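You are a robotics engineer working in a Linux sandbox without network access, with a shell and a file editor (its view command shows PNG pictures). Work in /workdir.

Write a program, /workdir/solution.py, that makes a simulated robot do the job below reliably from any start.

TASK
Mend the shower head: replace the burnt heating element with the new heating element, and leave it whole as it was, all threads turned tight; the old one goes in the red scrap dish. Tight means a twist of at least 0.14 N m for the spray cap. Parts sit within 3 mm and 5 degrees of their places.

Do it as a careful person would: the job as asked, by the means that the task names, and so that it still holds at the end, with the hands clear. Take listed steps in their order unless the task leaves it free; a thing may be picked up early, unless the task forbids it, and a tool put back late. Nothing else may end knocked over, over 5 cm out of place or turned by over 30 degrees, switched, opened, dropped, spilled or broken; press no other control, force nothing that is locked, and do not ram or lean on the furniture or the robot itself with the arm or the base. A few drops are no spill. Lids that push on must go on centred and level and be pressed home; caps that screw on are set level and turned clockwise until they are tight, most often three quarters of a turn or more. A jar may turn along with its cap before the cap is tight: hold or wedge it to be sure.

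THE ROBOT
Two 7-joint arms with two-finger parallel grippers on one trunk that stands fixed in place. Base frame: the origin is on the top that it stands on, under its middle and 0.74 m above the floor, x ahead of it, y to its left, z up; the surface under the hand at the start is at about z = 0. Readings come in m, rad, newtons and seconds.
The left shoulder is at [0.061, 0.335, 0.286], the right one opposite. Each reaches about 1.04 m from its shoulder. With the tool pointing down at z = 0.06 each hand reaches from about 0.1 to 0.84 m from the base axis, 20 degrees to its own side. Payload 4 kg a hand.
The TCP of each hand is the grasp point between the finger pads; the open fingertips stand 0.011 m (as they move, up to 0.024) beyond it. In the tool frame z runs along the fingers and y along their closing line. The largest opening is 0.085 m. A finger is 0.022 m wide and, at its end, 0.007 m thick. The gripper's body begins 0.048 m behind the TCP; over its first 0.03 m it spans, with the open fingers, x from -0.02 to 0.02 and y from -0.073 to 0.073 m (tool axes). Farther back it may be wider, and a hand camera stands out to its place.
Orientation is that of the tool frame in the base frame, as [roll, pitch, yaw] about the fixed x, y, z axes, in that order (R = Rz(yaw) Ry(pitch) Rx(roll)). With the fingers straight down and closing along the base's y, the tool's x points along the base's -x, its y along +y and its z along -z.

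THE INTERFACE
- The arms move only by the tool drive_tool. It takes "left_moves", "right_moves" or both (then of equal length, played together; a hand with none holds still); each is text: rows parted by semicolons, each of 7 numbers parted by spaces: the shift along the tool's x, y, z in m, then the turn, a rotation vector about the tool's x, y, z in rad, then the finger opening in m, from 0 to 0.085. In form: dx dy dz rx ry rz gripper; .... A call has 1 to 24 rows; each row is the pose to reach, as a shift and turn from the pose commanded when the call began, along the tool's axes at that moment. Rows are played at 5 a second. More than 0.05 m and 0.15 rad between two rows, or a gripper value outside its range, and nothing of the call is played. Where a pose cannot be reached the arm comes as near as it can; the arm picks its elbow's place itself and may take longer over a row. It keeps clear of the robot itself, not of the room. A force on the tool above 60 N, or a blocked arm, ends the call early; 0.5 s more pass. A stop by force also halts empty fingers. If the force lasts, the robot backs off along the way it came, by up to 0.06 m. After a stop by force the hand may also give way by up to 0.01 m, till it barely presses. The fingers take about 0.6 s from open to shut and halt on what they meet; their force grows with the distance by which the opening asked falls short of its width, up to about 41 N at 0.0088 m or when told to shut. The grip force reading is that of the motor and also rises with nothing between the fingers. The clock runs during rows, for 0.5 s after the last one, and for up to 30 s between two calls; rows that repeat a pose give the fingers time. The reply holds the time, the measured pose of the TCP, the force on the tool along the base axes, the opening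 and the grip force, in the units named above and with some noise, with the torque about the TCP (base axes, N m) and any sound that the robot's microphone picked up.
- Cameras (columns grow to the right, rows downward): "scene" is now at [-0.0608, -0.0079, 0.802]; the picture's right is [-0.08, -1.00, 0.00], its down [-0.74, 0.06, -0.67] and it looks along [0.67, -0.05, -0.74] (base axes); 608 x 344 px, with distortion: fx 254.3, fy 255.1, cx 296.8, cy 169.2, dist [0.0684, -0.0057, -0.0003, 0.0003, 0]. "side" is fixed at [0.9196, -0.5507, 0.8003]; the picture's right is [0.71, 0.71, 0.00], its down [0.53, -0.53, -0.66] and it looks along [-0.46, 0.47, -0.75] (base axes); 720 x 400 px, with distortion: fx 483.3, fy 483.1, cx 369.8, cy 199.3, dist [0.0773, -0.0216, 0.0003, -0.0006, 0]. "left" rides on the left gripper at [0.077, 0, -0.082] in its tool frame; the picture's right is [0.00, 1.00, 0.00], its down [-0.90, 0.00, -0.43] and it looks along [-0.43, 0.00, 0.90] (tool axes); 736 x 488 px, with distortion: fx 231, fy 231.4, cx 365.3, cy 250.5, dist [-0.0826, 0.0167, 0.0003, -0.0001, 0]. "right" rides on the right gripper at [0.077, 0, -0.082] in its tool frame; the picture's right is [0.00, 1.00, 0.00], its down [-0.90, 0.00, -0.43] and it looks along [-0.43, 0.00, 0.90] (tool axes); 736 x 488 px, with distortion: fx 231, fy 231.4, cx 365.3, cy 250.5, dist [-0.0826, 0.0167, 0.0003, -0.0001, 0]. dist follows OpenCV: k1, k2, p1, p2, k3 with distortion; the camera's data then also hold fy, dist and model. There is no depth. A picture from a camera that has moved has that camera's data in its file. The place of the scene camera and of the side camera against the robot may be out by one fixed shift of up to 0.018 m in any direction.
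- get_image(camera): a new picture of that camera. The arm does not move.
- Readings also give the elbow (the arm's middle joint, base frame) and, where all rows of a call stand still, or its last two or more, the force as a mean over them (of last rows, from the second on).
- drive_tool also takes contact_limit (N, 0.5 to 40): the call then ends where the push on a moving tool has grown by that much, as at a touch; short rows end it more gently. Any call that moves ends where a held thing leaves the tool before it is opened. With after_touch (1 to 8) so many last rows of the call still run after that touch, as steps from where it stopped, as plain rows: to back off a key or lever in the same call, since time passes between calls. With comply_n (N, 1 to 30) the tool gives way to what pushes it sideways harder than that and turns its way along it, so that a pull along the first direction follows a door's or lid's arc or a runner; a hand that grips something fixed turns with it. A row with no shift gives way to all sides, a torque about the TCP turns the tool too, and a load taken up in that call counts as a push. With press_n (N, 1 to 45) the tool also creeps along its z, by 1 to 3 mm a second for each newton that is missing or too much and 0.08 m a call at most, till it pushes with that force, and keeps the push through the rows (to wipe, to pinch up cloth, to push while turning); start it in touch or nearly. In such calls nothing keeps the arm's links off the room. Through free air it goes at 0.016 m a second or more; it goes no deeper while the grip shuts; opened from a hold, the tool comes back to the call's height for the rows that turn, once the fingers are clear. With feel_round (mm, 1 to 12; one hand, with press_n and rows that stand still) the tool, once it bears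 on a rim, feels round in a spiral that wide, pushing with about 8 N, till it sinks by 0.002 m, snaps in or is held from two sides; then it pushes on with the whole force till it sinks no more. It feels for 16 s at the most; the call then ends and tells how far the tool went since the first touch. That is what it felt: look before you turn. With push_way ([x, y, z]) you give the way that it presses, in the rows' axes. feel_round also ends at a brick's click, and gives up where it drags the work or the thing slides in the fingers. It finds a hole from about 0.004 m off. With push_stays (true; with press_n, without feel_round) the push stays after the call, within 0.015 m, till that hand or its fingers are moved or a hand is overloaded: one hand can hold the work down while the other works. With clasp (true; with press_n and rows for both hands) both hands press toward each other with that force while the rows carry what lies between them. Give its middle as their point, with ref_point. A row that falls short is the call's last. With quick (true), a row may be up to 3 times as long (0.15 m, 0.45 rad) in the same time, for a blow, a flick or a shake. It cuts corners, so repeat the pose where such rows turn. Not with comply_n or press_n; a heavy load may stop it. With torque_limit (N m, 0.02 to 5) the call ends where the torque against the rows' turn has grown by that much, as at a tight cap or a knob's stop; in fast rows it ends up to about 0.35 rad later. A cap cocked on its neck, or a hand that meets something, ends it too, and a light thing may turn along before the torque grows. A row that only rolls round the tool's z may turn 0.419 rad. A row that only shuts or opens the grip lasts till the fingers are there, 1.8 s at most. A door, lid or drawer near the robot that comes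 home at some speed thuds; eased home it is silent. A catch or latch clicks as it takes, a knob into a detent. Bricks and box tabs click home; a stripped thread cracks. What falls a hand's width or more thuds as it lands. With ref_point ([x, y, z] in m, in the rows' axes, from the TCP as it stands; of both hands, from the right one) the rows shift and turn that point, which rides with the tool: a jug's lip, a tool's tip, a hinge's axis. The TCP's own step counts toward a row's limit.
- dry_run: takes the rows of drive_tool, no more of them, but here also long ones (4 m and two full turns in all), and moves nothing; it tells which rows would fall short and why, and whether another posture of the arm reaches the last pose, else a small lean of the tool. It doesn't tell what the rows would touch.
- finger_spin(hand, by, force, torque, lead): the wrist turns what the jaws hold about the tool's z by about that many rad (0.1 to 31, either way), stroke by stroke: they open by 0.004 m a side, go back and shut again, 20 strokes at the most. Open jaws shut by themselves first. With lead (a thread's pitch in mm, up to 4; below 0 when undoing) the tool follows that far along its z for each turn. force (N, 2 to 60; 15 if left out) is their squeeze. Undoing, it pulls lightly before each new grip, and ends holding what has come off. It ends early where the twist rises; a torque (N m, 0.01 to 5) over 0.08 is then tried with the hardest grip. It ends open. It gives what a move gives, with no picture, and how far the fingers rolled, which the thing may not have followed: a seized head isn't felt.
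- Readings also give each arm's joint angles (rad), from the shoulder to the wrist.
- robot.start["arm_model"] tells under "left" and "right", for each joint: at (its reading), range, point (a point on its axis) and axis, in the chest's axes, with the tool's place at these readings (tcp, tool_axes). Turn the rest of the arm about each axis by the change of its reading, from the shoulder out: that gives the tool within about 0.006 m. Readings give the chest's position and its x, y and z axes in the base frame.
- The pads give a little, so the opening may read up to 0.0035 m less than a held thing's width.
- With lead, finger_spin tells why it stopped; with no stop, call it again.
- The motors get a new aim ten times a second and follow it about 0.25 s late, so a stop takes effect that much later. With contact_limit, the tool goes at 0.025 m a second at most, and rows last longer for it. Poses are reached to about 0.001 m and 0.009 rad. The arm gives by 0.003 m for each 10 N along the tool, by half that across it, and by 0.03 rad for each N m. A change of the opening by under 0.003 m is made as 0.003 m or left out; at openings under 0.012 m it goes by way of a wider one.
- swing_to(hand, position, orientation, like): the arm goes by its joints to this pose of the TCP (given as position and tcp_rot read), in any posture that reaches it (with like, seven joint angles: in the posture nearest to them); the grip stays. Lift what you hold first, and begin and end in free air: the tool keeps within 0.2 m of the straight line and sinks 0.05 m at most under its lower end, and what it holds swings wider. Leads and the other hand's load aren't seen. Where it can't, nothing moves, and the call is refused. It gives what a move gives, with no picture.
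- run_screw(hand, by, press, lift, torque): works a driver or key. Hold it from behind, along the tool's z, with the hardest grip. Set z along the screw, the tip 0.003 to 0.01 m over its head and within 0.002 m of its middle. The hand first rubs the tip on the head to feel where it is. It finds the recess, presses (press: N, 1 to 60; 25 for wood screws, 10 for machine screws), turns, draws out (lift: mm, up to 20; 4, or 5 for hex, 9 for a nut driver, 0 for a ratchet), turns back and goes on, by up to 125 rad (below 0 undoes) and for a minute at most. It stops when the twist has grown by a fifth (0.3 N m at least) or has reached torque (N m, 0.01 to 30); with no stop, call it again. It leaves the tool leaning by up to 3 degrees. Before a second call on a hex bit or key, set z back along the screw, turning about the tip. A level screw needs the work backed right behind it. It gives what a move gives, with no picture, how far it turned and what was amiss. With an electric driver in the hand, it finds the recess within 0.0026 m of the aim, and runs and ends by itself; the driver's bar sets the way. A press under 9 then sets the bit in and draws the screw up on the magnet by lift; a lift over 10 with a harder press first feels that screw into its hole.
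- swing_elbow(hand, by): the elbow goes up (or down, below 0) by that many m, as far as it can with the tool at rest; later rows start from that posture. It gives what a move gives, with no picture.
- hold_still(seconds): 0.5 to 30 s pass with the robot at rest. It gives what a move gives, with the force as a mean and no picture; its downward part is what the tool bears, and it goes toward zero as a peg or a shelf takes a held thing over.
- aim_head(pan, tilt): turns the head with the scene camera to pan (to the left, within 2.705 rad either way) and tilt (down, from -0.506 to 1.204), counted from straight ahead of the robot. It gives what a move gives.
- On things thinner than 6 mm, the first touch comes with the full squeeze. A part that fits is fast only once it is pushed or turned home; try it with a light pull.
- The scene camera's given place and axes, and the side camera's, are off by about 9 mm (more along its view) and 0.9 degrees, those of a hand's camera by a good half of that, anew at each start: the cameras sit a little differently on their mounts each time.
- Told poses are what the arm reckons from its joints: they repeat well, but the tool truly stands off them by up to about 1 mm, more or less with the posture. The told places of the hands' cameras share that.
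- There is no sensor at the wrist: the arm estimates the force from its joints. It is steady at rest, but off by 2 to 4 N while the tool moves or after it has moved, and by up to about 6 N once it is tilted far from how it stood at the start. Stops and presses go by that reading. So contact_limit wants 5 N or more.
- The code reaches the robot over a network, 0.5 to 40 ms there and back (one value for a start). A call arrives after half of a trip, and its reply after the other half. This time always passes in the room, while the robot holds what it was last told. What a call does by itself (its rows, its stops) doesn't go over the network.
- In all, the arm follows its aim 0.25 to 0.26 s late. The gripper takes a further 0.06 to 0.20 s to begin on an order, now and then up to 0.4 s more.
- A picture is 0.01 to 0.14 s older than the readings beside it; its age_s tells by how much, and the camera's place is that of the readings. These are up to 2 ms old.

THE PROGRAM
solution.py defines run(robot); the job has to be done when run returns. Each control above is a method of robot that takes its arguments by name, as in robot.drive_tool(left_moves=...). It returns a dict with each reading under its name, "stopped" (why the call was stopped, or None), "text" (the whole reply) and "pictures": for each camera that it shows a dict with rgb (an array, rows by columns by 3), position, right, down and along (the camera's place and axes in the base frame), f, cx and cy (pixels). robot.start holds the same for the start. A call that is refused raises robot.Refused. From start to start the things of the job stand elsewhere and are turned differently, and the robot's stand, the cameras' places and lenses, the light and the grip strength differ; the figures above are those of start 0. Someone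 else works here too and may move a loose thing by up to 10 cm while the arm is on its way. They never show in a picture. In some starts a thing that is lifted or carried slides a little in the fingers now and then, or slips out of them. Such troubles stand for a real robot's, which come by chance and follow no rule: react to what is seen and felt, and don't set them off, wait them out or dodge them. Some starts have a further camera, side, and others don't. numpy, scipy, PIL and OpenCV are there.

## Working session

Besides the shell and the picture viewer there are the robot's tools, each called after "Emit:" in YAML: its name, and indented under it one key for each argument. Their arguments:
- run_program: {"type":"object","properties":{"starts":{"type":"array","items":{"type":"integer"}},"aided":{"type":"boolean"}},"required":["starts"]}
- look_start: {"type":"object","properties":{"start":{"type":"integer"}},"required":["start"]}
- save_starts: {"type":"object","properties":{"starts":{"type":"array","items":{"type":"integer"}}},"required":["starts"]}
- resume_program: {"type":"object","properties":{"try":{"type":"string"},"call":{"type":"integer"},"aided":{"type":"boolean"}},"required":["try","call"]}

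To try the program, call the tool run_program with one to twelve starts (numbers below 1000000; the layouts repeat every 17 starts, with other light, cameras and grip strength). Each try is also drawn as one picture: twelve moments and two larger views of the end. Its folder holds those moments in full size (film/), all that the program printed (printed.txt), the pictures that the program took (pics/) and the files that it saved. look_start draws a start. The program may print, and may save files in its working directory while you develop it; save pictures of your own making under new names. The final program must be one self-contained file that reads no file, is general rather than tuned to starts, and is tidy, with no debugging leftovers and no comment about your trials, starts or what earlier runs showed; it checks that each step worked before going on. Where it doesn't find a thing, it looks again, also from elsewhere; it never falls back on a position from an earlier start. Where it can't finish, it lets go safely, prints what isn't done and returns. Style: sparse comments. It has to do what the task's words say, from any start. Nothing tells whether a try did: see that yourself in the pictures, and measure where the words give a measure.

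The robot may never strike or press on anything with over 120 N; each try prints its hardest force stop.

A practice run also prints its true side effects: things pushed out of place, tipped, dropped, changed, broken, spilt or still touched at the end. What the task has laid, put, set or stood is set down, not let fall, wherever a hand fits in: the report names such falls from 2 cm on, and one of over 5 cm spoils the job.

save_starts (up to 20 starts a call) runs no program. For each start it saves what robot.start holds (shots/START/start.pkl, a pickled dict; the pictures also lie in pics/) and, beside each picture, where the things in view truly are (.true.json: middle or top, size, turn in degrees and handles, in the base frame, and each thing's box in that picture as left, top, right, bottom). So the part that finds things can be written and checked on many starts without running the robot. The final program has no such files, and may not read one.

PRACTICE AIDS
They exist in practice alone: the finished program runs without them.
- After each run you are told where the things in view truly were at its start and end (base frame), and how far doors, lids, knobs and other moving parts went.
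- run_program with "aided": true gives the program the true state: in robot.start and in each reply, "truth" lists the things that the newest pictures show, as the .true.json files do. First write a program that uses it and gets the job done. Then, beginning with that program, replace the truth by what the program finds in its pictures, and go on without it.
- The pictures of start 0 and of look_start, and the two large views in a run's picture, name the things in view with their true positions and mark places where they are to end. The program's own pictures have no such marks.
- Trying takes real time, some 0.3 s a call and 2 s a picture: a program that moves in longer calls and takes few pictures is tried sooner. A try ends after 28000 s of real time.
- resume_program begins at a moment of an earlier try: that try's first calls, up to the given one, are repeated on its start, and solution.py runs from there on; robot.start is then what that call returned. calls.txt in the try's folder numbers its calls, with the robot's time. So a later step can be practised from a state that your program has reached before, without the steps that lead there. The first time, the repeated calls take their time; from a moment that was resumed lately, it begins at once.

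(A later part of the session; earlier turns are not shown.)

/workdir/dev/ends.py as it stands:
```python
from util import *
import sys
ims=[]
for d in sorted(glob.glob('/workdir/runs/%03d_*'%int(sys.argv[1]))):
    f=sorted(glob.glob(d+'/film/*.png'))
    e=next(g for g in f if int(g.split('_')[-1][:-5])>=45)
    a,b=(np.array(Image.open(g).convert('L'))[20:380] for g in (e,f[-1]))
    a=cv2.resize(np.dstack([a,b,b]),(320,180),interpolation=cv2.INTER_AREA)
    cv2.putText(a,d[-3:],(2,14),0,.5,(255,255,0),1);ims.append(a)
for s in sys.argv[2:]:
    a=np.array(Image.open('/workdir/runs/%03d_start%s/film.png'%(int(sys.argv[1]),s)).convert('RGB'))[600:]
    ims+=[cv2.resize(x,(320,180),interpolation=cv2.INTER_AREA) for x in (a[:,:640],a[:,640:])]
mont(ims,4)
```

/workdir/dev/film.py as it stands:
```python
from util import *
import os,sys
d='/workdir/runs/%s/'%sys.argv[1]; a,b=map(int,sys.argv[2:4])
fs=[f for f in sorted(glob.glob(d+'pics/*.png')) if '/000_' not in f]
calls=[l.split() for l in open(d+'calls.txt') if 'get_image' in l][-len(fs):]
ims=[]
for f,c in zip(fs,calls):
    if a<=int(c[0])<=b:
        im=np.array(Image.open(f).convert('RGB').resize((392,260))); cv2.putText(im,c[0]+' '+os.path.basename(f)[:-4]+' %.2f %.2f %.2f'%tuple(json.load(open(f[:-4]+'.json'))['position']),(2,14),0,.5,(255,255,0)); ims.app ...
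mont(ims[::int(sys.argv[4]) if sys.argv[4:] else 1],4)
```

Emit:
run_program:
  starts: [397,398,399,400,401,402,403,404,405,406,407,408]

```text
start 397: the program ran to its end; ended at 703 s after 462 calls; force stops 0; side effects: none; picture: runs/114_start397/film.png
truly, at the start (base frame, m): shower body middle [0.639, -0.153, 0.033], turned -9.0 degrees; new heating element middle [0.88, -0.184, 0.026], turned 11.0 degrees; spray cap middle [0.661, -0.156, 0.084], turned -9.0 degrees; shower scrap top [0.446, -0.186, 0.004], turned -6.0 degrees; shower leaflet middle [0.682, 0.169, 0.133], turned 8.0 degrees; red scrap dish middle [0.446, -0.186, 0.013], turned -6.0 degrees
truly, at the end (base frame, m): shower body middle [0.64, -0.153, 0.033], turned -9.0 degrees; new heating element middle [0.663, -0.156, 0.058], turned -9.0 degrees; spray cap middle [0.663, -0.156, 0.084], turned -11.0 degrees; burnt heating element middle [0.448, -0.187, 0.026], turned 23.0 degrees; shower scrap top [0.446, -0.186, 0.004], turned -6.0 degrees
truly, parts that move: kitchen light switch slides from 0 (shut) to 4 (open) mm: -0 at the start, -0 to -0 on the way, -0 at the end
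Trouble: the new element slipped out.
The new element is in, the shower head is shut tight and the burnt element is in the dish.

start 398: the program ran to its end; ended at 631 s after 394 calls; force stops 0; side effects: none; picture: runs/114_start398/film.png
truly, at the start (base frame, m): shower body middle [0.325, 0.27, 0.033], turned 123.0 degrees; new heating element middle [0.203, 0.498, 0.026], turned 64.0 degrees; spray cap middle [0.312, 0.289, 0.084], turned 123.0 degrees; shower scrap top [0.207, 0.074, 0.004], turned 93.0 degrees; red scrap dish middle [0.207, 0.074, 0.013], turned 93.0 degrees; small green tray middle [0.203, 0.498, 0.006], turned 64.0 degrees
truly, at the end (base frame, m): shower body middle [0.323, 0.272, 0.033], turned 118.0 degrees; new heating element middle [0.312, 0.292, 0.058], turned 118.0 degrees; spray cap middle [0.312, 0.292, 0.084], turned 116.0 degrees; burnt heating element middle [0.209, 0.076, 0.026], turned 45.0 degrees; shower scrap top [0.207, 0.074, 0.004], turned 93.0 degrees
The new element is in, the shower head is shut tight and the burnt element is in the dish.

start 399: the program ran to its end; ended at 759 s after 483 calls; force stops 0; side effects: none; picture: runs/114_start399/film.png
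truly, at the start (base frame, m): shower body middle [0.616, -0.266, 0.033], turned -40.0 degrees; new heating element middle [0.829, -0.216, 0.026], turned 9.0 degrees; spray cap middle [0.634, -0.281, 0.084], turned -40.0 degrees; shower scrap top [0.426, -0.194, 0.004], turned 4.0 degrees; shower leaflet middle [0.654, 0.193, 0.133], turned 18.0 degrees; red scrap dish middle [0.426, -0.194, 0.013], turned 4.0 degrees
truly, at the end (base frame, m): shower body middle [0.616, -0.266, 0.033], turned -41.0 degrees; new heating element middle [0.634, -0.281, 0.058], turned -40.0 degrees; spray cap middle [0.634, -0.281, 0.084], turned -20.0 degrees; burnt heating element middle [0.429, -0.194, 0.026], turned 22.0 degrees; shower scrap top [0.426, -0.194, 0.004], turned 4.0 degrees
truly, parts that move: kitchen light switch slides from 0 (shut) to 4 (open) mm: -0 at the start, -0 to -0 on the way, -0 at the end
Trouble: the spray cap slipped out.
The new element is in, the shower head is shut tight and the burnt element is in the dish.

start 400: the program ran to its end; ended at 638 s after 419 calls; force stops 0; side effects: none; picture: runs/114_start400/film.png
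truly, at the start (base frame, m): shower body middle [0.663, -0.21, 0.033], turned 1.0 degrees; new heating element middle [0.879, -0.189, 0.026], turned -7.0 degrees; spray cap middle [0.685, -0.21, 0.084], turned 1.0 degrees; shower scrap top [0.427, -0.2, 0.004], turned 3.0 degrees; shower leaflet middle [0.661, 0.126, 0.133], turned -10.0 degrees; red scrap dish middle [0.427, -0.2, 0.013], turned 3.0 degrees
truly, at the end (base frame, m): shower body middle [0.663, -0.21, 0.033], turned 0.0 degrees; new heating element middle [0.685, -0.21, 0.058], turned 0.0 degrees; spray cap middle [0.685, -0.21, 0.084], turned -1.0 degrees; burnt heating element middle [0.425, -0.201, 0.026], turned 45.0 degrees; shower scrap top [0.427, -0.2, 0.004], turned 3.0 degrees
truly, parts that move: kitchen light switch slides from 0 (shut) to 4 (open) mm: -0 at the start, -0 to -0 on the way, -0 at the end
The new element is in, the shower head is shut tight and the burnt element is in the dish.

start 401: the program ran to its end; ended at 604 s after 374 calls; force stops 0; side effects: none; picture: runs/114_start401/film.png
truly, at the start (base frame, m): shower body middle [0.318, -0.266, 0.033], turned -31.0 degrees; new heating element middle [0.558, -0.183, 0.026], turned -34.0 degrees; spray cap middle [0.338, -0.278, 0.084], turned -31.0 degrees; shower scrap top [0.124, -0.164, 0.004], turned 18.0 degrees; shower leaflet middle [0.356, 0.159, 0.133], turned 16.0 degrees; small green tray middle [0.558, -0.183, 0.006], turned -34.0 degrees
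truly, at the end (base frame, m): shower body middle [0.326, -0.26, 0.033], turned -39.0 degrees; new heating element middle [0.344, -0.274, 0.058], turned -39.0 degrees; spray cap middle [0.344, -0.274, 0.084], turned -39.0 degrees; burnt heating element middle [0.125, -0.161, 0.026], turned -112.0 degrees; shower scrap top [0.124, -0.164, 0.004], turned 18.0 degrees; guava middle [0.511, 0.736, 0.395], turned -90.0 degrees
truly, parts that move: kitchen light switch slides from 0 (shut) to 4 (open) mm: -0 at the start, -0 to -0 on the way, -0 at the end; syrup box flap turns from 0 (shut) to 150 (open) degrees: 4 at the start, 4 to 4 on the way, 4 at the end
The new element is in, the shower head is shut tight and the burnt element is in the dish.

start 402: the program ran to its end; ended at 737 s after 484 calls; force stops 0; side effects: none; picture: runs/114_start402/film.png
truly, at the start (base frame, m): shower body middle [0.636, -0.151, 0.033], turned -29.0 degrees; new heating element middle [0.855, -0.295, 0.026], turned 15.0 degrees; spray cap middle [0.656, -0.162, 0.084], turned -29.0 degrees; shower scrap top [0.442, -0.223, 0.004], turned -21.0 degrees; red scrap dish middle [0.442, -0.223, 0.013], turned -21.0 degrees; shower leaflet middle [0.669, 0.138, 0.133], turned -17.0 degrees
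truly, at the end (base frame, m): shower body middle [0.637, -0.15, 0.033], turned -29.0 degrees; new heating element middle [0.656, -0.161, 0.058], turned -29.0 degrees; spray cap middle [0.656, -0.161, 0.084], turned -25.0 degrees; burnt heating element middle [0.443, -0.225, 0.026], turned -45.0 degrees; shower scrap top [0.442, -0.223, 0.004], turned -21.0 degrees
truly, parts that move: kitchen light switch slides from 0 (shut) to 4 (open) mm: -0 at the start, -0 to -0 on the way, -0 at the end
Trouble: the baffle disc slipped out.
The new element is in, the shower head is shut tight and the burnt element is in the dish.

start 403: the program ran to its end; ended at 683 s after 453 calls; force stops 0; side effects: none; picture: runs/114_start403/film.png
truly, at the start (base frame, m): shower body middle [0.616, -0.155, 0.033], turned 5.0 degrees; new heating element middle [0.816, -0.164, 0.026], turned -4.0 degrees; spray cap middle [0.639, -0.153, 0.084], turned 5.0 degrees; shower scrap top [0.422, -0.22, 0.004], turned -1.0 degrees; shower leaflet middle [0.695, 0.164, 0.133], turned -2.0 degrees; red scrap dish middle [0.422, -0.22, 0.013], turned -1.0 degrees
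truly, at the end (base frame, m): shower body middle [0.606, -0.154, 0.033], turned 4.0 degrees; new heating element middle [0.628, -0.152, 0.058], turned 4.0 degrees; spray cap middle [0.628, -0.152, 0.084], turned 5.0 degrees; burnt heating element middle [0.423, -0.219, 0.026], turned 22.0 degrees; shower scrap top [0.422, -0.22, 0.004], turned -1.0 degrees
truly, parts that move: kitchen light switch slides from 0 (shut) to 4 (open) mm: -0 at the start, -0 to -0 on the way, -0 at the end
The new element is in, the shower head is shut tight and the burnt element is in the dish.

start 404: the program ran to its end; ended at 701 s after 453 calls; force stops 0; side effects: none; picture: runs/114_start404/film.png
truly, at the start (base frame, m): shower body middle [0.497, 0.022, 0.033], turned -4.0 degrees; new heating element middle [0.751, 0.151, 0.026], turned 65.0 degrees; spray cap middle [0.52, 0.02, 0.084], turned -4.0 degrees; shower scrap top [0.363, -0.109, 0.004], turned 33.0 degrees; shower leaflet middle [0.313, 0.304, 0.133], turned 39.0 degrees; red scrap dish middle [0.363, -0.109, 0.013], turned 33.0 degrees
truly, at the end (base frame, m): shower body middle [0.507, 0.021, 0.033], turned -9.0 degrees; new heating element middle [0.529, 0.018, 0.058], turned -9.0 degrees; spray cap middle [0.529, 0.018, 0.084], turned -11.0 degrees; burnt heating element middle [0.365, -0.11, 0.026], turned -23.0 degrees; shower scrap top [0.363, -0.109, 0.004], turned 33.0 degrees
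truly, parts that move: syrup box flap turns from 0 (shut) to 150 (open) degrees: 4 at the start, 4 to 4 on the way, 4 at the end
Trouble: the shower head slipped out.
The new element is in, the shower head is shut tight and the burnt element is in the dish.

start 405: the program ran to its end; ended at 603 s after 396 calls; force stops 0; side effects: none; picture: runs/114_start405/film.png
truly, at the start (base frame, m): shower body middle [0.463, 0.042, 0.033], turned 75.0 degrees; new heating element middle [0.65, 0.172, 0.026], turned 50.0 degrees; spray cap middle [0.469, 0.063, 0.084], turned 75.0 degrees; shower scrap top [0.389, -0.146, 0.004], turned 41.0 degrees; shower leaflet middle [0.3, 0.291, 0.133], turned 40.0 degrees; red scrap dish middle [0.389, -0.146, 0.013], turned 41.0 degrees; small green tray middle [0.65, 0.172, 0.006], turned 50.0 degrees
truly, at the end (base frame, m): shower body middle [0.467, 0.042, 0.033], turned 69.0 degrees; new heating element middle [0.475, 0.063, 0.058], turned 68.0 degrees; spray cap middle [0.475, 0.063, 0.084], turned 71.0 degrees; burnt heating element middle [0.389, -0.144, 0.026], turned 67.0 degrees; shower scrap top [0.389, -0.146, 0.004], turned 41.0 degrees
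truly, parts that move: syrup box flap turns from 0 (shut) to 150 (open) degrees: 4 at the start, 4 to 4 on the way, 4 at the end; kitchen light switch slides from 0 (shut) to 4 (open) mm: -0 at the start, -0 to -0 on the way, -0 at the end
The new element is in, the shower head is shut tight and the burnt element is in the dish.

start 406: the program ran to its end; ended at 690 s after 442 calls; force stops 0; side effects: none; picture: runs/114_start406/film.png
truly, at the start (base frame, m): shower body middle [0.25, 0.281, 0.033], turned 103.0 degrees; new heating element middle [0.328, 0.535, 0.026], turned 69.0 degrees; spray cap middle [0.245, 0.303, 0.084], turned 103.0 degrees; shower scrap top [0.212, 0.086, 0.004], turned 83.0 degrees; small green tray middle [0.328, 0.535, 0.006], turned 69.0 degrees; red scrap dish middle [0.212, 0.086, 0.013], turned 83.0 degrees
truly, at the end (base frame, m): shower body middle [0.251, 0.282, 0.033], turned 104.0 degrees; new heating element middle [0.246, 0.304, 0.058], turned 104.0 degrees; spray cap middle [0.246, 0.304, 0.084], turned 103.0 degrees; burnt heating element middle [0.213, 0.084, 0.026], turned 112.0 degrees; shower scrap top [0.212, 0.086, 0.004], turned 83.0 degrees
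The new element is in, the shower head is shut tight and the burnt element is in the dish.

start 407: the program ran to its end; ended at 634 s after 424 calls; force stops 0; side effects: none; picture: runs/114_start407/film.png
truly, at the start (base frame, m): shower body middle [0.426, -0.212, 0.033], turned 49.0 degrees; new heating element middle [0.662, -0.285, 0.026], turned -3.0 degrees; spray cap middle [0.441, -0.195, 0.084], turned 49.0 degrees; shower scrap top [0.22, -0.218, 0.004], turned -1.0 degrees; shower leaflet middle [0.468, 0.157, 0.133], turned 4.0 degrees; small green tray middle [0.662, -0.285, 0.006], turned -3.0 degrees
truly, at the end (base frame, m): shower body middle [0.426, -0.212, 0.033], turned 49.0 degrees; new heating element middle [0.441, -0.195, 0.058], turned 49.0 degrees; spray cap middle [0.441, -0.195, 0.084], turned 51.0 degrees; burnt heating element middle [0.219, -0.221, 0.026], turned 68.0 degrees; shower scrap top [0.22, -0.218, 0.004], turned -1.0 degrees
truly, parts that move: kitchen light switch slides from 0 (shut) to 4 (open) mm: -0 at the start, -0 to -0 on the way, -0 at the end; syrup box flap turns from 0 (shut) to 150 (open) degrees: 4 at the start, 4 to 4 on the way, 4 at the end
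The new element is in, the shower head is shut tight and the burnt element is in the dish.

start 408: the program ran to its end; ended at 677 s after 457 calls; force stops 0; side effects: none; picture: runs/114_start408/film.png
truly, at the start (base frame, m): shower body middle [0.615, -0.154, 0.033], turned 38.0 degrees; new heating element middle [0.841, -0.154, 0.026], turned 24.0 degrees; spray cap middle [0.633, -0.14, 0.084], turned 38.0 degrees; shower scrap top [0.431, -0.183, 0.004], turned 6.0 degrees; red scrap dish middle [0.431, -0.183, 0.013], turned 6.0 degrees; shower leaflet middle [0.665, 0.151, 0.133], turned -11.0 degrees
truly, at the end (base frame, m): shower body middle [0.615, -0.154, 0.033], turned 38.0 degrees; new heating element middle [0.633, -0.14, 0.058], turned 38.0 degrees; spray cap middle [0.633, -0.14, 0.084], turned 35.0 degrees; burnt heating element middle [0.43, -0.185, 0.026], turned 68.0 degrees; shower scrap top [0.431, -0.183, 0.004], turned 6.0 degrees
truly, parts that move: kitchen light switch slides from 0 (shut) to 4 (open) mm: -0 at the start, -0 to -0 on the way, -0 at the end
The new element is in, the shower head is shut tight and the burnt element is in the dish.
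```

```bash
cd /workdir/dev; python ends.py 114; cat probe_tw.py; tail -3 /workdir/runs/114_start399/calls.txt; grep -n "def tighten" -A45 /workdir/solution.py
```

```text
import numpy as np
def run(robot):
    r = robot.hold_still(seconds=0.5)
    s = min(('left', 'right'), key=lambda s: r[s + '_position'][2])
    def show(tag, r):
        p = robot.get_image(camera=s)
        y = {t['name']: t.get('yaw') for t in p.get('truth', [])}
        print(tag, 'Fz', r[s + '_force'][2], 'Tz', r[s + '_wrist_torque'][2], 'body', y.get('shower body'), 'cap-body', (y['spray cap'] - y['shower body']) % 360)
    show('start', r)
    for sign in (-1,) * 7 + (1,) * 10:
        rows = ['0 0 0 0 0 0 0'] * 4 + ['0 0 0 0 0 %.3f 0' % (sign * 0.055 * k) for k in range(1, 5)]
        show(sign, robot.drive_tool(**{s + '_moves': '; '.join(rows)}, press_n=30))
481 755.0 s swing_to
482 757.0 s swing_to
483 759.2 s swing_to
1727:    def tighten(self):
1728-        """Turns till the body, pressed on the table with 30 N, turns along: about 0.4 N m."""
1729-        self.screw(0.6 - Body.THREAD, 10)
1730-        for _ in range(36):
1731-            dragged = self.screw(-0.22, 30, 0.06) > 0.08
1732-            if dragged or self.body.proud < 0.001 and abs(self.main.read('wrist_torque')[2]) > 0.6:
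1733-                self.cap.fast = True
1734-                return
1735-        raise Trouble('the spray cap does not get tight')
1736-
1737-    def offer_cap(self, giver):
1738-        """Holds the cap out sideways over a bare place; gives the other hand's grip on its knob."""
1739-        cap, taker, offers = self.cap, giver.partner, []
1740-        across = azimuth(giver.chain.shoulder - taker.chain.shoulder)
1741-        places = list(self.free_places(cap, (0.3, 0.7), 0.1))
1742-        for (place, cost), z, angle, roll in product(places, (0.2, 0.35, 0.5), (-0.5, 0, 0.5), around(6)):
1743-            offers.append(Pose(place + z * UP, downward(roll, 1.5, across + angle), cost + 6 * z))
1744-        for offer in giver.rank(offers, [(0,), (0, 0, 0.07)]):
1745-            cap.carried(offer)
1746-            plans = taker.rank(cap.grasps(), [(0,), cap.standoff], touch=[cap],
1747-                               beside=giver.spheres(giver.posture(offer)))
1748-            if plans and plans[0].cost < 2.8:
1749-                giver.go(offer)
1750-                return plans[0]
1751-        raise Trouble('the hands have no room to meet')
1752-
1753-    def turn_over(self):
1754-        """One hand lifts the overturned cap by its wall, and the other takes it by its knob."""
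1755-        cap = self.cap
1756-        self.main.rest()
1757-        giver = self.helper if self.helper.rank(cap.grasps(), [(0,), cap.standoff], touch=[cap]) else self.main
1758-        taker = giver.partner
1759-        taker.grip(cap.opening)
1760-        self.take(giver, cap)
1761-        plan = self.offer_cap(giver)
1762-        taker.go(plan.raised(*cap.standoff))
1763-        if not cap.find(taker.look()):
1764-            raise Trouble('the spray cap does not show')
1765-        self.close_on(taker, cap, min(cap.grasps(), key=plan.gap))
1766-        self.deliver(giver, self.space.things)
1767-        self.carry(taker, cap)
1768-        giver.grip(0.03)
1769-        giver.move(giver.position - 0.07 * giver.rotation[:, 2], step=0.012)
1770-        giver.rest()
1771-        taker.look()
1772-        self.park(taker)
```

View /workdir/v/a.png

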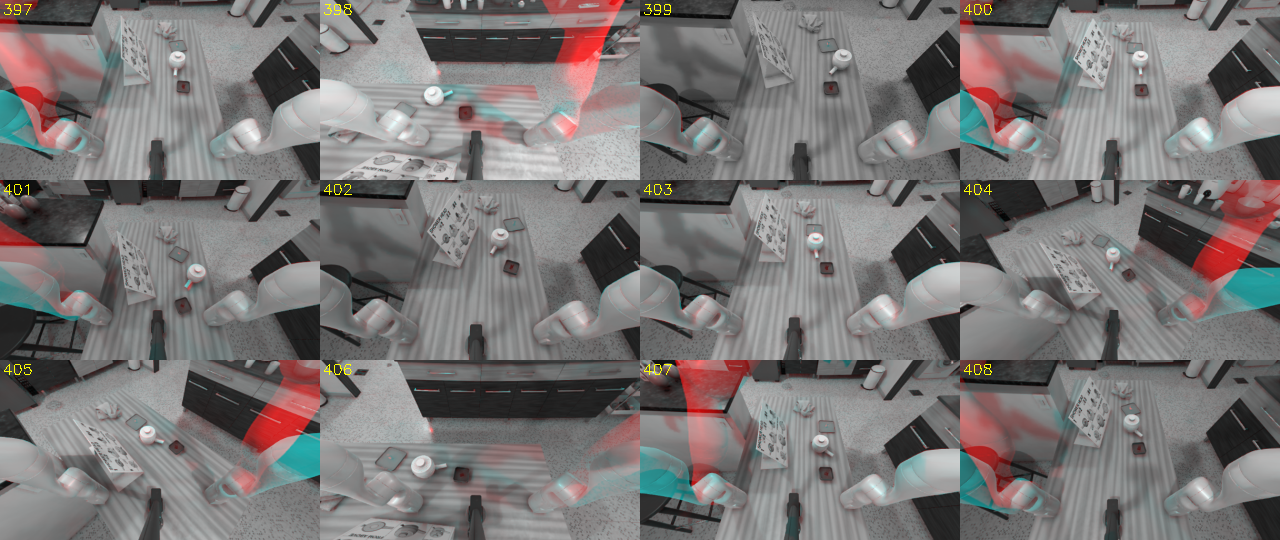

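```bash
cd /workdir/dev; sed -n 405,483p /workdir/runs/114_start399/calls.txt | awk '{printf "%s:%s:%s  ", $1,$2,substr($4,1,5)}'; echo; grep -n "def screw" -A32 /workdir/solution.py; python film.py 114_start399 425 483 1
```

```text
405:619.5:drive  406:621.6:drive  407:622.3:drive  408:623.0:drive  409:623.7:drive  410:624.4:drive  411:625.1:drive  412:626.9:drive  413:628.0:drive  414:628.0:get_i  415:630.5:swing  416:631.8:swing  417:631.8:get_i  418:633.6:drive  419:633.7:get_i  420:635.2:drive  421:635.9:drive  422:636.6:drive  423:637.3:drive  424:638.0:drive  425:640.5:drive  426:647.5:drive  427:648.8:drive  428:649.9:drive  429:651.0:drive  430:658.3:swing  431:668.6:swing  432:668.6:get_i  433:669.7:drive  434:672.0:drive  435:672.7:drive  436:673.5:drive  437:674.2:drive  438:674.9:drive  439:675.6:drive  440:676.9:drive  441:685.9:drive  442:685.9:get_i  443:688.4:drive  444:688.4:get_i  445:690.8:drive  446:690.9:get_i  447:693.3:drive  448:693.3:get_i  449:695.8:drive  450:695.8:get_i  451:697.4:drive  452:698.7:drive  453:700.0:drive  454:701.3:drive  455:702.6:drive  456:703.7:drive  457:703.7:get_i  458:705.0:drive  459:707.7:swing  460:709.7:swing  461:709.7:get_i  462:711.0:drive  463:713.0:drive  464:713.8:drive  465:714.5:drive  466:715.2:drive  467:715.9:drive  468:716.6:drive  469:718.6:drive  470:719.7:drive  471:719.7:get_i  472:736.2:swing  473:736.2:get_i  474:737.4:drive  475:741.8:drive  476:743.1:drive  477:744.2:drive  478:744.3:get_i  479:752.9:swing  480:752.9:get_i  481:755.0:swing  482:757.0:swing  483:759.2:swing  
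1693:    def screw(self, angle, press, step=0.3):
1694-        """Turns the gripped cap counter-clockwise; tells how far the body turned along despite the press."""
1695-        arm, sense, body_yaw = self.main, np.sign(angle), self.body.yaw
1696-        for _ in range(16):
1697-            if self.twist_room([arm.joints], sense)[0] < min(abs(angle), 0.6):
1698-                self.release(arm, self.cap)
1699-                self.seize_cap(sense)
1700-            stroke, yaw = sense * min(*self.twist_room([arm.joints], sense), abs(angle), 19 * step), arm.yaw
1701-            arm.twist(stroke, Body.PITCH, step, press_n=press)
1702-            self.cap.carried(arm)
1703-            angle -= stroke + wrap(arm.yaw - yaw - stroke)
1704-            if sense * angle < 0.08:
1705-                self.watch_body()
1706-                return sense * wrap(self.body.yaw - body_yaw)
1707-        raise Trouble('the wrist has no room to turn the cap')
1708-
1709-    def unscrew(self):
1710-        arm, body, cap = self.main, self.body, self.cap
1711-        cap.stand(cap.position, body.yaw)
1712-        arm.grip(cap.opening)
1713-        self.seize_cap(1)
1714-        shut = cap.fast and body.proud < 0.0025
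1715-        if shut and all(self.screw(0.6, press, 0.1) > 0.4 for press in (30, 45)):
1716-            raise Trouble('the spray cap does not come loose')
1717-        cap.fast = False
1718-        free = shut and self.screw(Body.THREAD + 0.3, 10) < 0.3 and body.proud > 0.0035
1719-        for _ in range(38):
1720-            # At the thread's end the cap drags the body along.
1721-            free = free or self.screw(0.3, 25, 0.15) > 0.12
1722-        if body.proud < 0.003:
1723-            raise Trouble('the spray cap does not come off')
1724-        self.carry(arm, cap)
1725-        arm.move(at_height(arm.position, 0.185), step=0.012)
```

View /workdir/v/a.png

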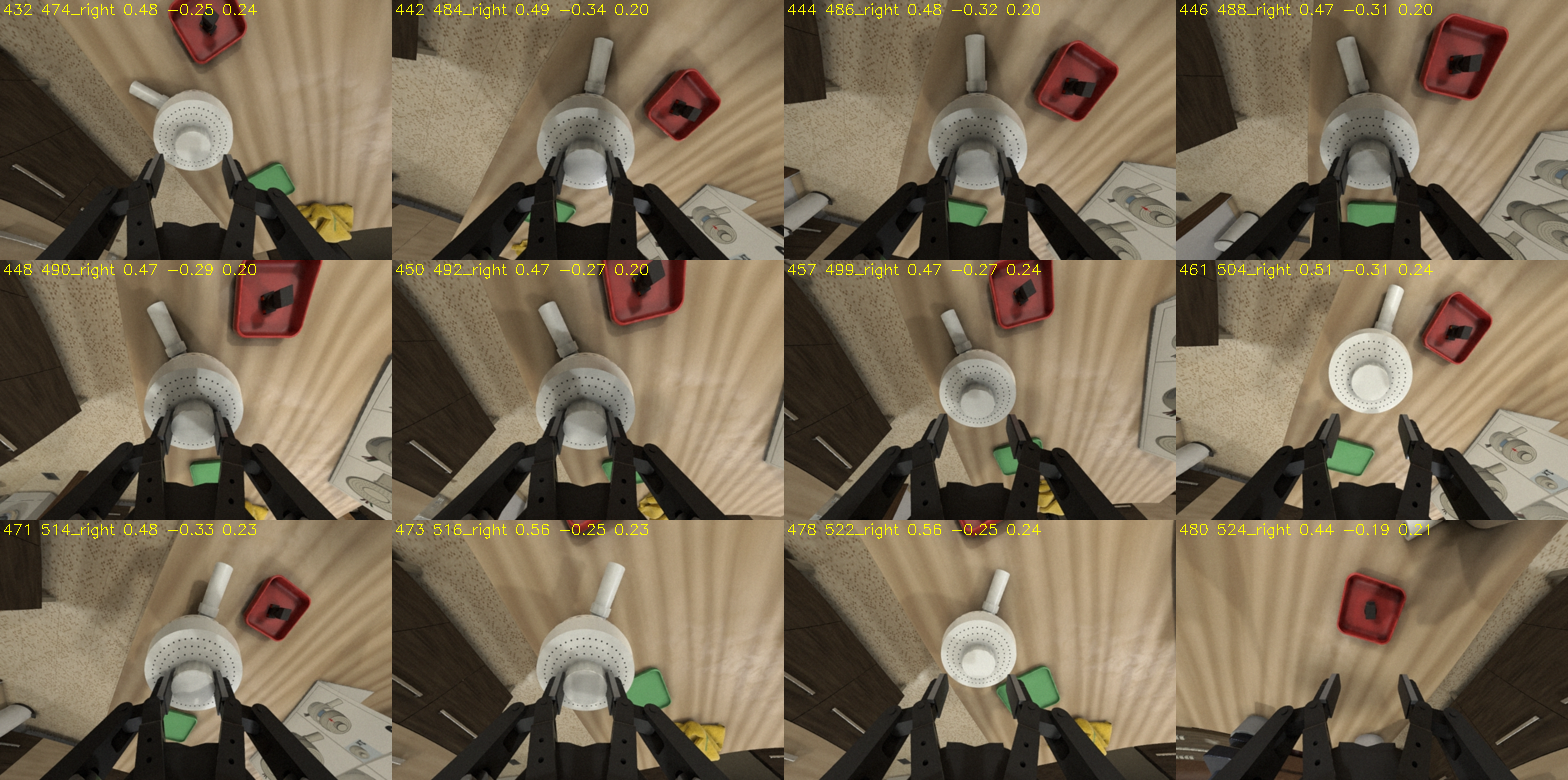

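```bash
cd /workdir/dev; cp probe_tw.py ../solution.py
```

```text
(no output)
```

Emit:
resume_program:
  try: "114_start399"
  call: 450
  aided: true

```text
start 399: the program ran to its end; ended at 733 s after 36 calls; force stops 0; side effects: shower face is still touched; picture: runs/115_start399/film.png
truly, at the start (base frame, m): shower body middle [0.616, -0.266, 0.033], turned -40.0 degrees; new heating element middle [0.829, -0.216, 0.026], turned 9.0 degrees; spray cap middle [0.634, -0.281, 0.084], turned -40.0 degrees; shower scrap top [0.426, -0.194, 0.004], turned 4.0 degrees; shower leaflet middle [0.654, 0.193, 0.133], turned 18.0 degrees; red scrap dish middle [0.426, -0.194, 0.013], turned 4.0 degrees
truly, at the end (base frame, m): shower body middle [0.532, -0.283, 0.032], turned -24.0 degrees; new heating element middle [0.553, -0.293, 0.058], turned -24.0 degrees; spray cap middle [0.553, -0.293, 0.084], turned -4.0 degrees; burnt heating element middle [0.428, -0.187, 0.026], turned 24.0 degrees; shower scrap top [0.426, -0.187, 0.004], turned 5.0 degrees; red scrap dish middle [0.426, -0.187, 0.013], turned 5.0 degrees; small green tray middle [0.829, -0.216, 0.006], turned 9.0 degrees
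truly, parts that move: kitchen light switch slides from 0 (shut) to 4 (open) mm: -0 at the start, -0 to -0 on the way, -0 at the end
start Fz 30.3 Tz 0.21 body 13.0 cap-body 20.0
-1 Fz 30.2 Tz -0.46 body 12.0 cap-body 32.0
-1 Fz 30.4 Tz -0.37 body 13.0 cap-body 45.0
-1 Fz 31.1 Tz -0.31 body 13.0 cap-body 57.0
-1 Fz 31.3 Tz -0.2 body 13.0 cap-body 70.0
-1 Fz 30.8 Tz -0.11 body 13.0 cap-body 82.0
-1 Fz 27.8 Tz -0.12 body 13.0 cap-body 95.0
-1 Fz 27.3 Tz -0.24 body 13.0 cap-body 107.0
1 Fz 32.0 Tz -0.24 body 13.0 cap-body 95.0
1 Fz 29.5 Tz -0.23 body 13.0 cap-body 83.0
1 Fz 31.0 Tz -0.2 body 13.0 cap-body 70.0
1 Fz 30.2 Tz -0.23 body 13.0 cap-body 57.0
1 Fz 30.6 Tz -0.18 body 13.0 cap-body 45.0
1 Fz 29.6 Tz 0.1 body 13.0 cap-body 32.0
1 Fz 29.9 Tz 0.3 body 13.0 cap-body 20.0
1 Fz 29.4 Tz 0.3 body 1.0 cap-body 20.0
1 Fz 31.0 Tz 0.26 body -11.0 cap-body 20.0
1 Fz 28.4 Tz 0.13 body -24.0 cap-body 20.0
```

```bash
cd /workdir/dev; cp solution_112.py ../solution.py; cmp solution_112.py ../solution.py && echo restored
```

```text
restored
```

Emit:
run_program:
  starts: [409,410,411,412,413,414,415,416,417,418,419,420]

```text
start 409: the program ran to its end; ended at 584 s after 378 calls; force stops 0; side effects: none; picture: runs/116_start409/film.png
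truly, at the start (base frame, m): shower body middle [0.237, 0.089, 0.033], turned 75.0 degrees; new heating element middle [0.234, 0.324, 0.026], turned 68.0 degrees; spray cap middle [0.243, 0.111, 0.084], turned 75.0 degrees; shower scrap top [0.169, -0.114, 0.004], turned 90.0 degrees; small green tray middle [0.234, 0.324, 0.006], turned 68.0 degrees; red scrap dish middle [0.169, -0.114, 0.013], turned 90.0 degrees
truly, at the end (base frame, m): shower body middle [0.238, 0.084, 0.033], turned 77.0 degrees; new heating element middle [0.243, 0.106, 0.058], turned 77.0 degrees; spray cap middle [0.243, 0.106, 0.084], turned 77.0 degrees; burnt heating element middle [0.169, -0.113, 0.026], turned 90.0 degrees; shower scrap top [0.169, -0.114, 0.004], turned 90.0 degrees
The new element is in, the shower head is shut tight and the burnt element is in the dish.

start 410: the program ran to its end; ended at 651 s after 426 calls; force stops 0; side effects: none; picture: runs/116_start410/film.png
truly, at the start (base frame, m): shower body middle [0.577, -0.024, 0.033], turned 31.0 degrees; new heating element middle [0.673, 0.204, 0.026], turned 10.0 degrees; spray cap middle [0.596, -0.012, 0.084], turned 31.0 degrees; shower scrap top [0.363, -0.089, 0.004], turned 55.0 degrees; shower leaflet middle [0.308, 0.275, 0.133], turned 32.0 degrees; red scrap dish middle [0.363, -0.089, 0.013], turned 55.0 degrees; small green tray middle [0.673, 0.204, 0.006], turned 10.0 degrees
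truly, at the end (base frame, m): shower body middle [0.577, -0.025, 0.033], turned 32.0 degrees; new heating element middle [0.597, -0.013, 0.058], turned 31.0 degrees; spray cap middle [0.597, -0.013, 0.084], turned 36.0 degrees; burnt heating element middle [0.365, -0.089, 0.026], turned 23.0 degrees; shower scrap top [0.363, -0.089, 0.004], turned 55.0 degrees
truly, parts that move: syrup box flap turns from 0 (shut) to 150 (open) degrees: 4 at the start, 4 to 4 on the way, 4 at the end
The new element is in, the shower head is shut tight and the burnt element is in the dish.

start 411: the program ran to its end; ended at 742 s after 469 calls; force stops 0; side effects: none; picture: runs/116_start411/film.png
truly, at the start (base frame, m): shower body middle [0.534, -0.041, 0.033], turned 24.0 degrees; new heating element middle [0.663, 0.177, 0.026], turned 49.0 degrees; spray cap middle [0.555, -0.032, 0.084], turned 24.0 degrees; shower scrap top [0.375, -0.134, 0.004], turned 45.0 degrees; shower leaflet middle [0.319, 0.283, 0.133], turned 39.0 degrees; red scrap dish middle [0.375, -0.134, 0.013], turned 45.0 degrees; small green tray middle [0.663, 0.177, 0.006], turned 49.0 degrees
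truly, at the end (base frame, m): shower body middle [0.534, -0.04, 0.033], turned 23.0 degrees; new heating element middle [0.554, -0.031, 0.058], turned 23.0 degrees; spray cap middle [0.554, -0.031, 0.084], turned 28.0 degrees; burnt heating element middle [0.373, -0.135, 0.026], turned 0.0 degrees; shower scrap top [0.375, -0.134, 0.004], turned 45.0 degrees
truly, parts that move: syrup box flap turns from 0 (shut) to 150 (open) degrees: 4 at the start, 4 to 4 on the way, 4 at the end
The new element is in, the shower head is shut tight and the burnt element is in the dish.

start 412: the program ran to its end; ended at 693 s after 427 calls; force stops 0; side effects: none; picture: runs/116_start412/film.png
truly, at the start (base frame, m): shower body middle [0.611, -0.252, 0.033], turned -39.0 degrees; new heating element middle [0.872, -0.235, 0.026], turned 29.0 degrees; spray cap middle [0.629, -0.266, 0.084], turned -39.0 degrees; shower scrap top [0.428, -0.21, 0.004], turned 8.0 degrees; shower leaflet middle [0.671, 0.142, 0.133], turned -8.0 degrees; red scrap dish middle [0.428, -0.21, 0.013], turned 8.0 degrees
truly, at the end (base frame, m): shower body middle [0.612, -0.252, 0.033], turned -39.0 degrees; new heating element middle [0.629, -0.266, 0.058], turned -38.0 degrees; spray cap middle [0.629, -0.266, 0.084], turned -35.0 degrees; burnt heating element middle [0.43, -0.209, 0.026], turned 23.0 degrees; shower scrap top [0.428, -0.21, 0.004], turned 8.0 degrees
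truly, parts that move: kitchen light switch slides from 0 (shut) to 4 (open) mm: -0 at the start, -0 to -0 on the way, -0 at the end
The new element is in, the shower head is shut tight and the burnt element is in the dish.

start 413: the program ran to its end; ended at 586 s after 394 calls; force stops 0; side effects: none; picture: runs/116_start413/film.png
truly, at the start (base frame, m): shower body middle [0.539, -0.006, 0.033], turned 37.0 degrees; new heating element middle [0.694, 0.209, 0.026], turned 47.0 degrees; spray cap middle [0.557, 0.008, 0.084], turned 37.0 degrees; shower scrap top [0.354, -0.084, 0.004], turned 54.0 degrees; shower leaflet middle [0.328, 0.284, 0.133], turned 46.0 degrees; red scrap dish middle [0.354, -0.084, 0.013], turned 54.0 degrees; small green tray middle [0.694, 0.209, 0.006], turned 47.0 degrees
truly, at the end (base frame, m): shower body middle [0.54, -0.005, 0.033], turned 37.0 degrees; new heating element middle [0.558, 0.009, 0.058], turned 37.0 degrees; spray cap middle [0.558, 0.009, 0.084], turned 40.0 degrees; burnt heating element middle [0.357, -0.082, 0.026], turned 23.0 degrees; shower scrap top [0.354, -0.084, 0.004], turned 54.0 degrees
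truly, parts that move: syrup box flap turns from 0 (shut) to 150 (open) degrees: 4 at the start, 4 to 4 on the way, 4 at the end
The new element is in, the shower head is shut tight and the burnt element is in the dish.

start 414: the program ran to its end; ended at 697 s after 442 calls; force stops 0; side effects: none; picture: runs/116_start414/film.png
truly, at the start (base frame, m): shower body middle [0.639, -0.153, 0.033], turned -9.0 degrees; new heating element middle [0.88, -0.184, 0.026], turned 11.0 degrees; spray cap middle [0.661, -0.156, 0.084], turned -9.0 degrees; shower scrap top [0.446, -0.186, 0.004], turned -6.0 degrees; shower leaflet middle [0.682, 0.169, 0.133], turned 8.0 degrees; red scrap dish middle [0.446, -0.186, 0.013], turned -6.0 degrees
truly, at the end (base frame, m): shower body middle [0.639, -0.152, 0.033], turned -10.0 degrees; new heating element middle [0.662, -0.156, 0.058], turned -10.0 degrees; spray cap middle [0.662, -0.156, 0.084], turned -5.0 degrees; burnt heating element middle [0.448, -0.185, 0.026], turned 45.0 degrees; shower scrap top [0.446, -0.186, 0.004], turned -6.0 degrees
truly, parts that move: kitchen light switch slides from 0 (shut) to 4 (open) mm: -0 at the start, -0 to -0 on the way, -0 at the end
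The new element is in, the shower head is shut tight and the burnt element is in the dish.

start 415: the program ran to its end; ended at 602 s after 391 calls; force stops 0; side effects: none; picture: runs/116_start415/film.png
truly, at the start (base frame, m): shower body middle [0.325, 0.27, 0.033], turned 123.0 degrees; new heating element middle [0.203, 0.498, 0.026], turned 64.0 degrees; spray cap middle [0.312, 0.289, 0.084], turned 123.0 degrees; shower scrap top [0.207, 0.074, 0.004], turned 93.0 degrees; red scrap dish middle [0.207, 0.074, 0.013], turned 93.0 degrees; small green tray middle [0.203, 0.498, 0.006], turned 64.0 degrees; yellow t-shirt middle [0.138, 0.75, 0.022], its own corners (two of the hem, then the upper outer ends) [[0.189, 0.773, 0.003], [0.134, 0.744, 0.002], [0.106, 0.812, 0.001], [0.182, 0.635, 0.002]], the middle of its top edge [0.093, 0.715, 0.002], 22% lying open
truly, at the end (base frame, m): shower body middle [0.327, 0.265, 0.033], turned 120.0 degrees; new heating element middle [0.316, 0.284, 0.058], turned 120.0 degrees; spray cap middle [0.316, 0.284, 0.084], turned 123.0 degrees; burnt heating element middle [0.211, 0.075, 0.026], turned 45.0 degrees; shower scrap top [0.207, 0.074, 0.004], turned 93.0 degrees
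The new element is in, the shower head is shut tight and the burnt element is in the dish.

start 416: the program ran to its end; ended at 671 s after 437 calls; force stops 0; side effects: none; picture: runs/116_start416/film.png
truly, at the start (base frame, m): shower body middle [0.616, -0.266, 0.033], turned -40.0 degrees; new heating element middle [0.829, -0.216, 0.026], turned 9.0 degrees; spray cap middle [0.634, -0.281, 0.084], turned -40.0 degrees; shower scrap top [0.426, -0.194, 0.004], turned 4.0 degrees; shower leaflet middle [0.654, 0.193, 0.133], turned 18.0 degrees; red scrap dish middle [0.426, -0.194, 0.013], turned 4.0 degrees
truly, at the end (base frame, m): shower body middle [0.618, -0.265, 0.033], turned -41.0 degrees; new heating element middle [0.635, -0.28, 0.058], turned -41.0 degrees; spray cap middle [0.635, -0.28, 0.084], turned -37.0 degrees; burnt heating element middle [0.428, -0.194, 0.026], turned 23.0 degrees; shower scrap top [0.427, -0.194, 0.004], turned 4.0 degrees
truly, parts that move: kitchen light switch slides from 0 (shut) to 4 (open) mm: -0 at the start, -0 to -0 on the way, -0 at the end
The new element is in, the shower head is shut tight and the burnt element is in the dish.

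start 417: the program ran to its end; ended at 651 s after 431 calls; force stops 0; side effects: none; picture: runs/116_start417/film.png
truly, at the start (base frame, m): shower body middle [0.663, -0.21, 0.033], turned 1.0 degrees; new heating element middle [0.879, -0.189, 0.026], turned -7.0 degrees; spray cap middle [0.685, -0.21, 0.084], turned 1.0 degrees; shower scrap top [0.427, -0.2, 0.004], turned 3.0 degrees; red scrap dish middle [0.427, -0.2, 0.013], turned 3.0 degrees; shower leaflet middle [0.661, 0.126, 0.133], turned -10.0 degrees
truly, at the end (base frame, m): shower body middle [0.663, -0.21, 0.033], turned 0.0 degrees; new heating element middle [0.685, -0.21, 0.058], turned 0.0 degrees; spray cap middle [0.685, -0.21, 0.084], turned 2.0 degrees; burnt heating element middle [0.429, -0.199, 0.026], turned 23.0 degrees; shower scrap top [0.427, -0.2, 0.004], turned 3.0 degrees
truly, parts that move: kitchen light switch slides from 0 (shut) to 4 (open) mm: -0 at the start, -0 to -0 on the way, -0 at the end
The new element is in, the shower head is shut tight and the burnt element is in the dish.

start 418: the program ran to its end; ended at 643 s after 392 calls; force stops 0; side effects: none; picture: runs/116_start418/film.png
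truly, at the start (base frame, m): shower body middle [0.318, -0.266, 0.033], turned -31.0 degrees; new heating element middle [0.558, -0.183, 0.026], turned -34.0 degrees; spray cap middle [0.338, -0.278, 0.084], turned -31.0 degrees; shower scrap top [0.124, -0.164, 0.004], turned 18.0 degrees; small green tray middle [0.558, -0.183, 0.006], turned -34.0 degrees; shower leaflet middle [0.356, 0.159, 0.133], turned 16.0 degrees; yellow t-shirt middle [0.8, -0.088, 0.022], its own corners (two of the hem, then the upper outer ends) [[0.823, -0.139, 0.003], [0.794, -0.084, 0.002], [0.862, -0.056, 0.001], [0.685, -0.132, 0.002]], the middle of its top edge [0.765, -0.043, 0.002], 22% lying open
truly, at the end (base frame, m): shower body middle [0.32, -0.269, 0.033], turned -33.0 degrees; new heating element middle [0.339, -0.281, 0.058], turned -32.0 degrees; spray cap middle [0.339, -0.281, 0.084], turned -33.0 degrees; burnt heating element middle [0.125, -0.163, 0.026], turned -113.0 degrees; shower scrap top [0.124, -0.164, 0.004], turned 18.0 degrees; guava middle [0.511, 0.736, 0.395], turned -90.0 degrees
truly, parts that move: kitchen light switch slides from 0 (shut) to 4 (open) mm: -0 at the start, -0 to -0 on the way, -0 at the end
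Trouble: the spray cap slipped out.
The new element is in, the shower head is shut tight and the burnt element is in the dish.

start 419: the program ran to its end; ended at 681 s after 446 calls; force stops 0; side effects: none; picture: runs/116_start419/film.png
truly, at the start (base frame, m): shower body middle [0.636, -0.151, 0.033], turned -29.0 degrees; new heating element middle [0.855, -0.295, 0.026], turned 15.0 degrees; spray cap middle [0.656, -0.162, 0.084], turned -29.0 degrees; shower scrap top [0.442, -0.223, 0.004], turned -21.0 degrees; shower leaflet middle [0.669, 0.138, 0.133], turned -17.0 degrees; red scrap dish middle [0.442, -0.223, 0.013], turned -21.0 degrees
truly, at the end (base frame, m): shower body middle [0.636, -0.151, 0.033], turned -28.0 degrees; new heating element middle [0.656, -0.162, 0.058], turned -28.0 degrees; spray cap middle [0.656, -0.162, 0.084], turned -22.0 degrees; burnt heating element middle [0.443, -0.225, 0.026], turned -45.0 degrees; shower scrap top [0.442, -0.223, 0.004], turned -21.0 degrees
truly, parts that move: kitchen light switch slides from 0 (shut) to 4 (open) mm: -0 at the start, -0 to -0 on the way, -0 at the end
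The new element is in, the shower head is shut tight and the burnt element is in the dish.

start 420: the program ran to its end; ended at 677 s after 437 calls; force stops 0; side effects: none; picture: runs/116_start420/film.png
truly, at the start (base frame, m): shower body middle [0.616, -0.154, 0.033], turned 5.0 degrees; new heating element middle [0.816, -0.163, 0.026], turned -4.0 degrees; spray cap middle [0.639, -0.153, 0.084], turned 5.0 degrees; shower scrap top [0.422, -0.22, 0.004], turned -1.0 degrees; shower leaflet middle [0.695, 0.164, 0.133], turned -2.0 degrees; red scrap dish middle [0.422, -0.22, 0.013], turned -1.0 degrees
truly, at the end (base frame, m): shower body middle [0.607, -0.155, 0.033], turned 4.0 degrees; new heating element middle [0.63, -0.153, 0.058], turned 4.0 degrees; spray cap middle [0.63, -0.153, 0.084], turned 6.0 degrees; burnt heating element middle [0.424, -0.22, 0.026], turned 22.0 degrees; shower scrap top [0.422, -0.22, 0.004], turned -1.0 degrees
truly, parts that move: kitchen light switch slides from 0 (shut) to 4 (open) mm: -0 at the start, -0 to -0 on the way, -0 at the end
The new element is in, the shower head is shut tight and the burnt element is in the dish.
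```

```bash
cd /workdir/dev; python ends.py 116; cmp solution_112.py ../solution.py && echo same; grep -n "^import\|^from" ../solution.py; grep -n "open(\|pickle\|truth\|\.save(\|imwrite\|imread" ../solution.py; grep -n "print(" ../solution.py; echo; grep -n "#" ../solution.py | cut -c1-150
```

```text
same
2:from collections import Counter
3:from contextlib import suppress
4:from functools import cached_property, partial
5:from itertools import product
7:import cv2
8:import numpy as np
9:from scipy import ndimage
10:from scipy.optimize import least_squares
11:from scipy.sparse.csgraph import dijkstra
12:from scipy.spatial import ConvexHull
13:from scipy.spatial.distance import cdist
14:from scipy.spatial.transform import Rotation
1951:                print(f'Trouble: {amiss}.')
1983:            print(f'Stopped because {amiss}. Not done:', '; '.join(name for name, _ in steps[index:]))
1985:    print('The new element is in, the shower head is shut tight and the burnt element is in the dish.')

29:FAULTS = Trouble, ValueError, IndexError, cv2.error  # a useless picture can leave a fit without data
167:SHOULDER, UPPER_ARM, ELBOW, HAND = 6, 11, 16, 24  # where these groups of spheres begin
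206:        self.doubt = doubt  # pixels by which the told pose may be out
521:        # The table's grain runs one way, while the floor is speckled.
666:        self.passed, self.shunned = [], []  # postures of earlier ways, and those that did not work
727:            # The force reading can jump in free air, so an early touch has to come twice.
786:            # The upper arm may come about as near to a ledge as it does when it turns upright.
928:    LEAST = 0.3  # the share of it that has to show
935:        self.askew = False  # not known to stand upright on the table
978:        self.home = None  # its pose before a falling part pushed it aside
1007:    DOUBT = 1.2  # how much better another grasp has to match before it is believed
1008:    GUESSES = [(0.0, 0.0)]  # turns about its axis, and where along it the patch of its colour may lie
1213:        self.shut, self.proud = self.cap.seat, 0.0  # the height seen for the shut cap, and how much higher it is now
1295:    # Finding things
1459:    # Taking and setting down
1483:            with suppress(Trouble):  # the told place of the camera will do to move a thing aside
1553:        # An early touch at two places running means that it hangs lower in the fingers.
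1720:            # At the thread's end the cap drags the body along.
1774:    # The parts that snap in
1789:            # Where both hands close along one line, a hard pull swings the body round in the fingers.
1886:    # The job
```

View /workdir/v/a.png

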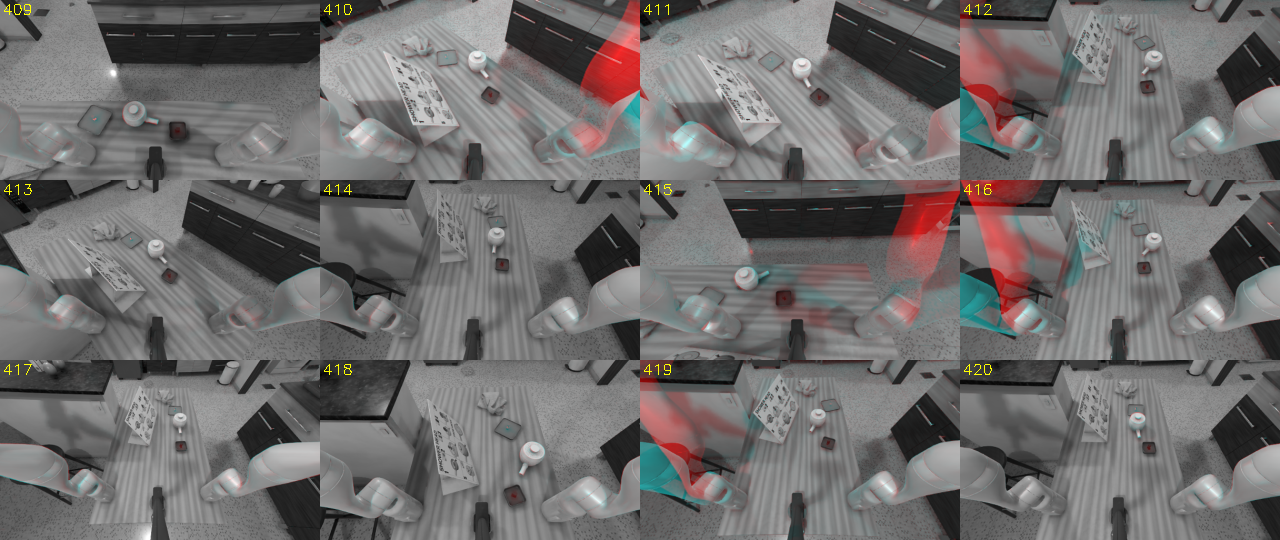

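```bash
cd /workdir/runs; ls -d 112_* 113_* 114_* 116_* | wc -l; for d in 112_* 113_* 114_* 116_*; do cmp -s $d/solution.py ../solution.py || echo differs $d; done; grep -H "Trouble\|Stopped" 112_*/printed.txt 113_*/printed.txt 114_*/printed.txt 116_*/printed.txt; grep -l "is shut tight" 112_*/printed.txt 113_*/printed.txt 114_*/printed.txt 116_*/printed.txt | wc -l
```

```text
48
113_start391/printed.txt:Trouble: the shower head slipped out.
114_start397/printed.txt:Trouble: the new element slipped out.
114_start399/printed.txt:Trouble: the spray cap slipped out.
114_start402/printed.txt:Trouble: the baffle disc slipped out.
114_start404/printed.txt:Trouble: the shower head slipped out.
116_start418/printed.txt:Trouble: the spray cap slipped out.
48
```

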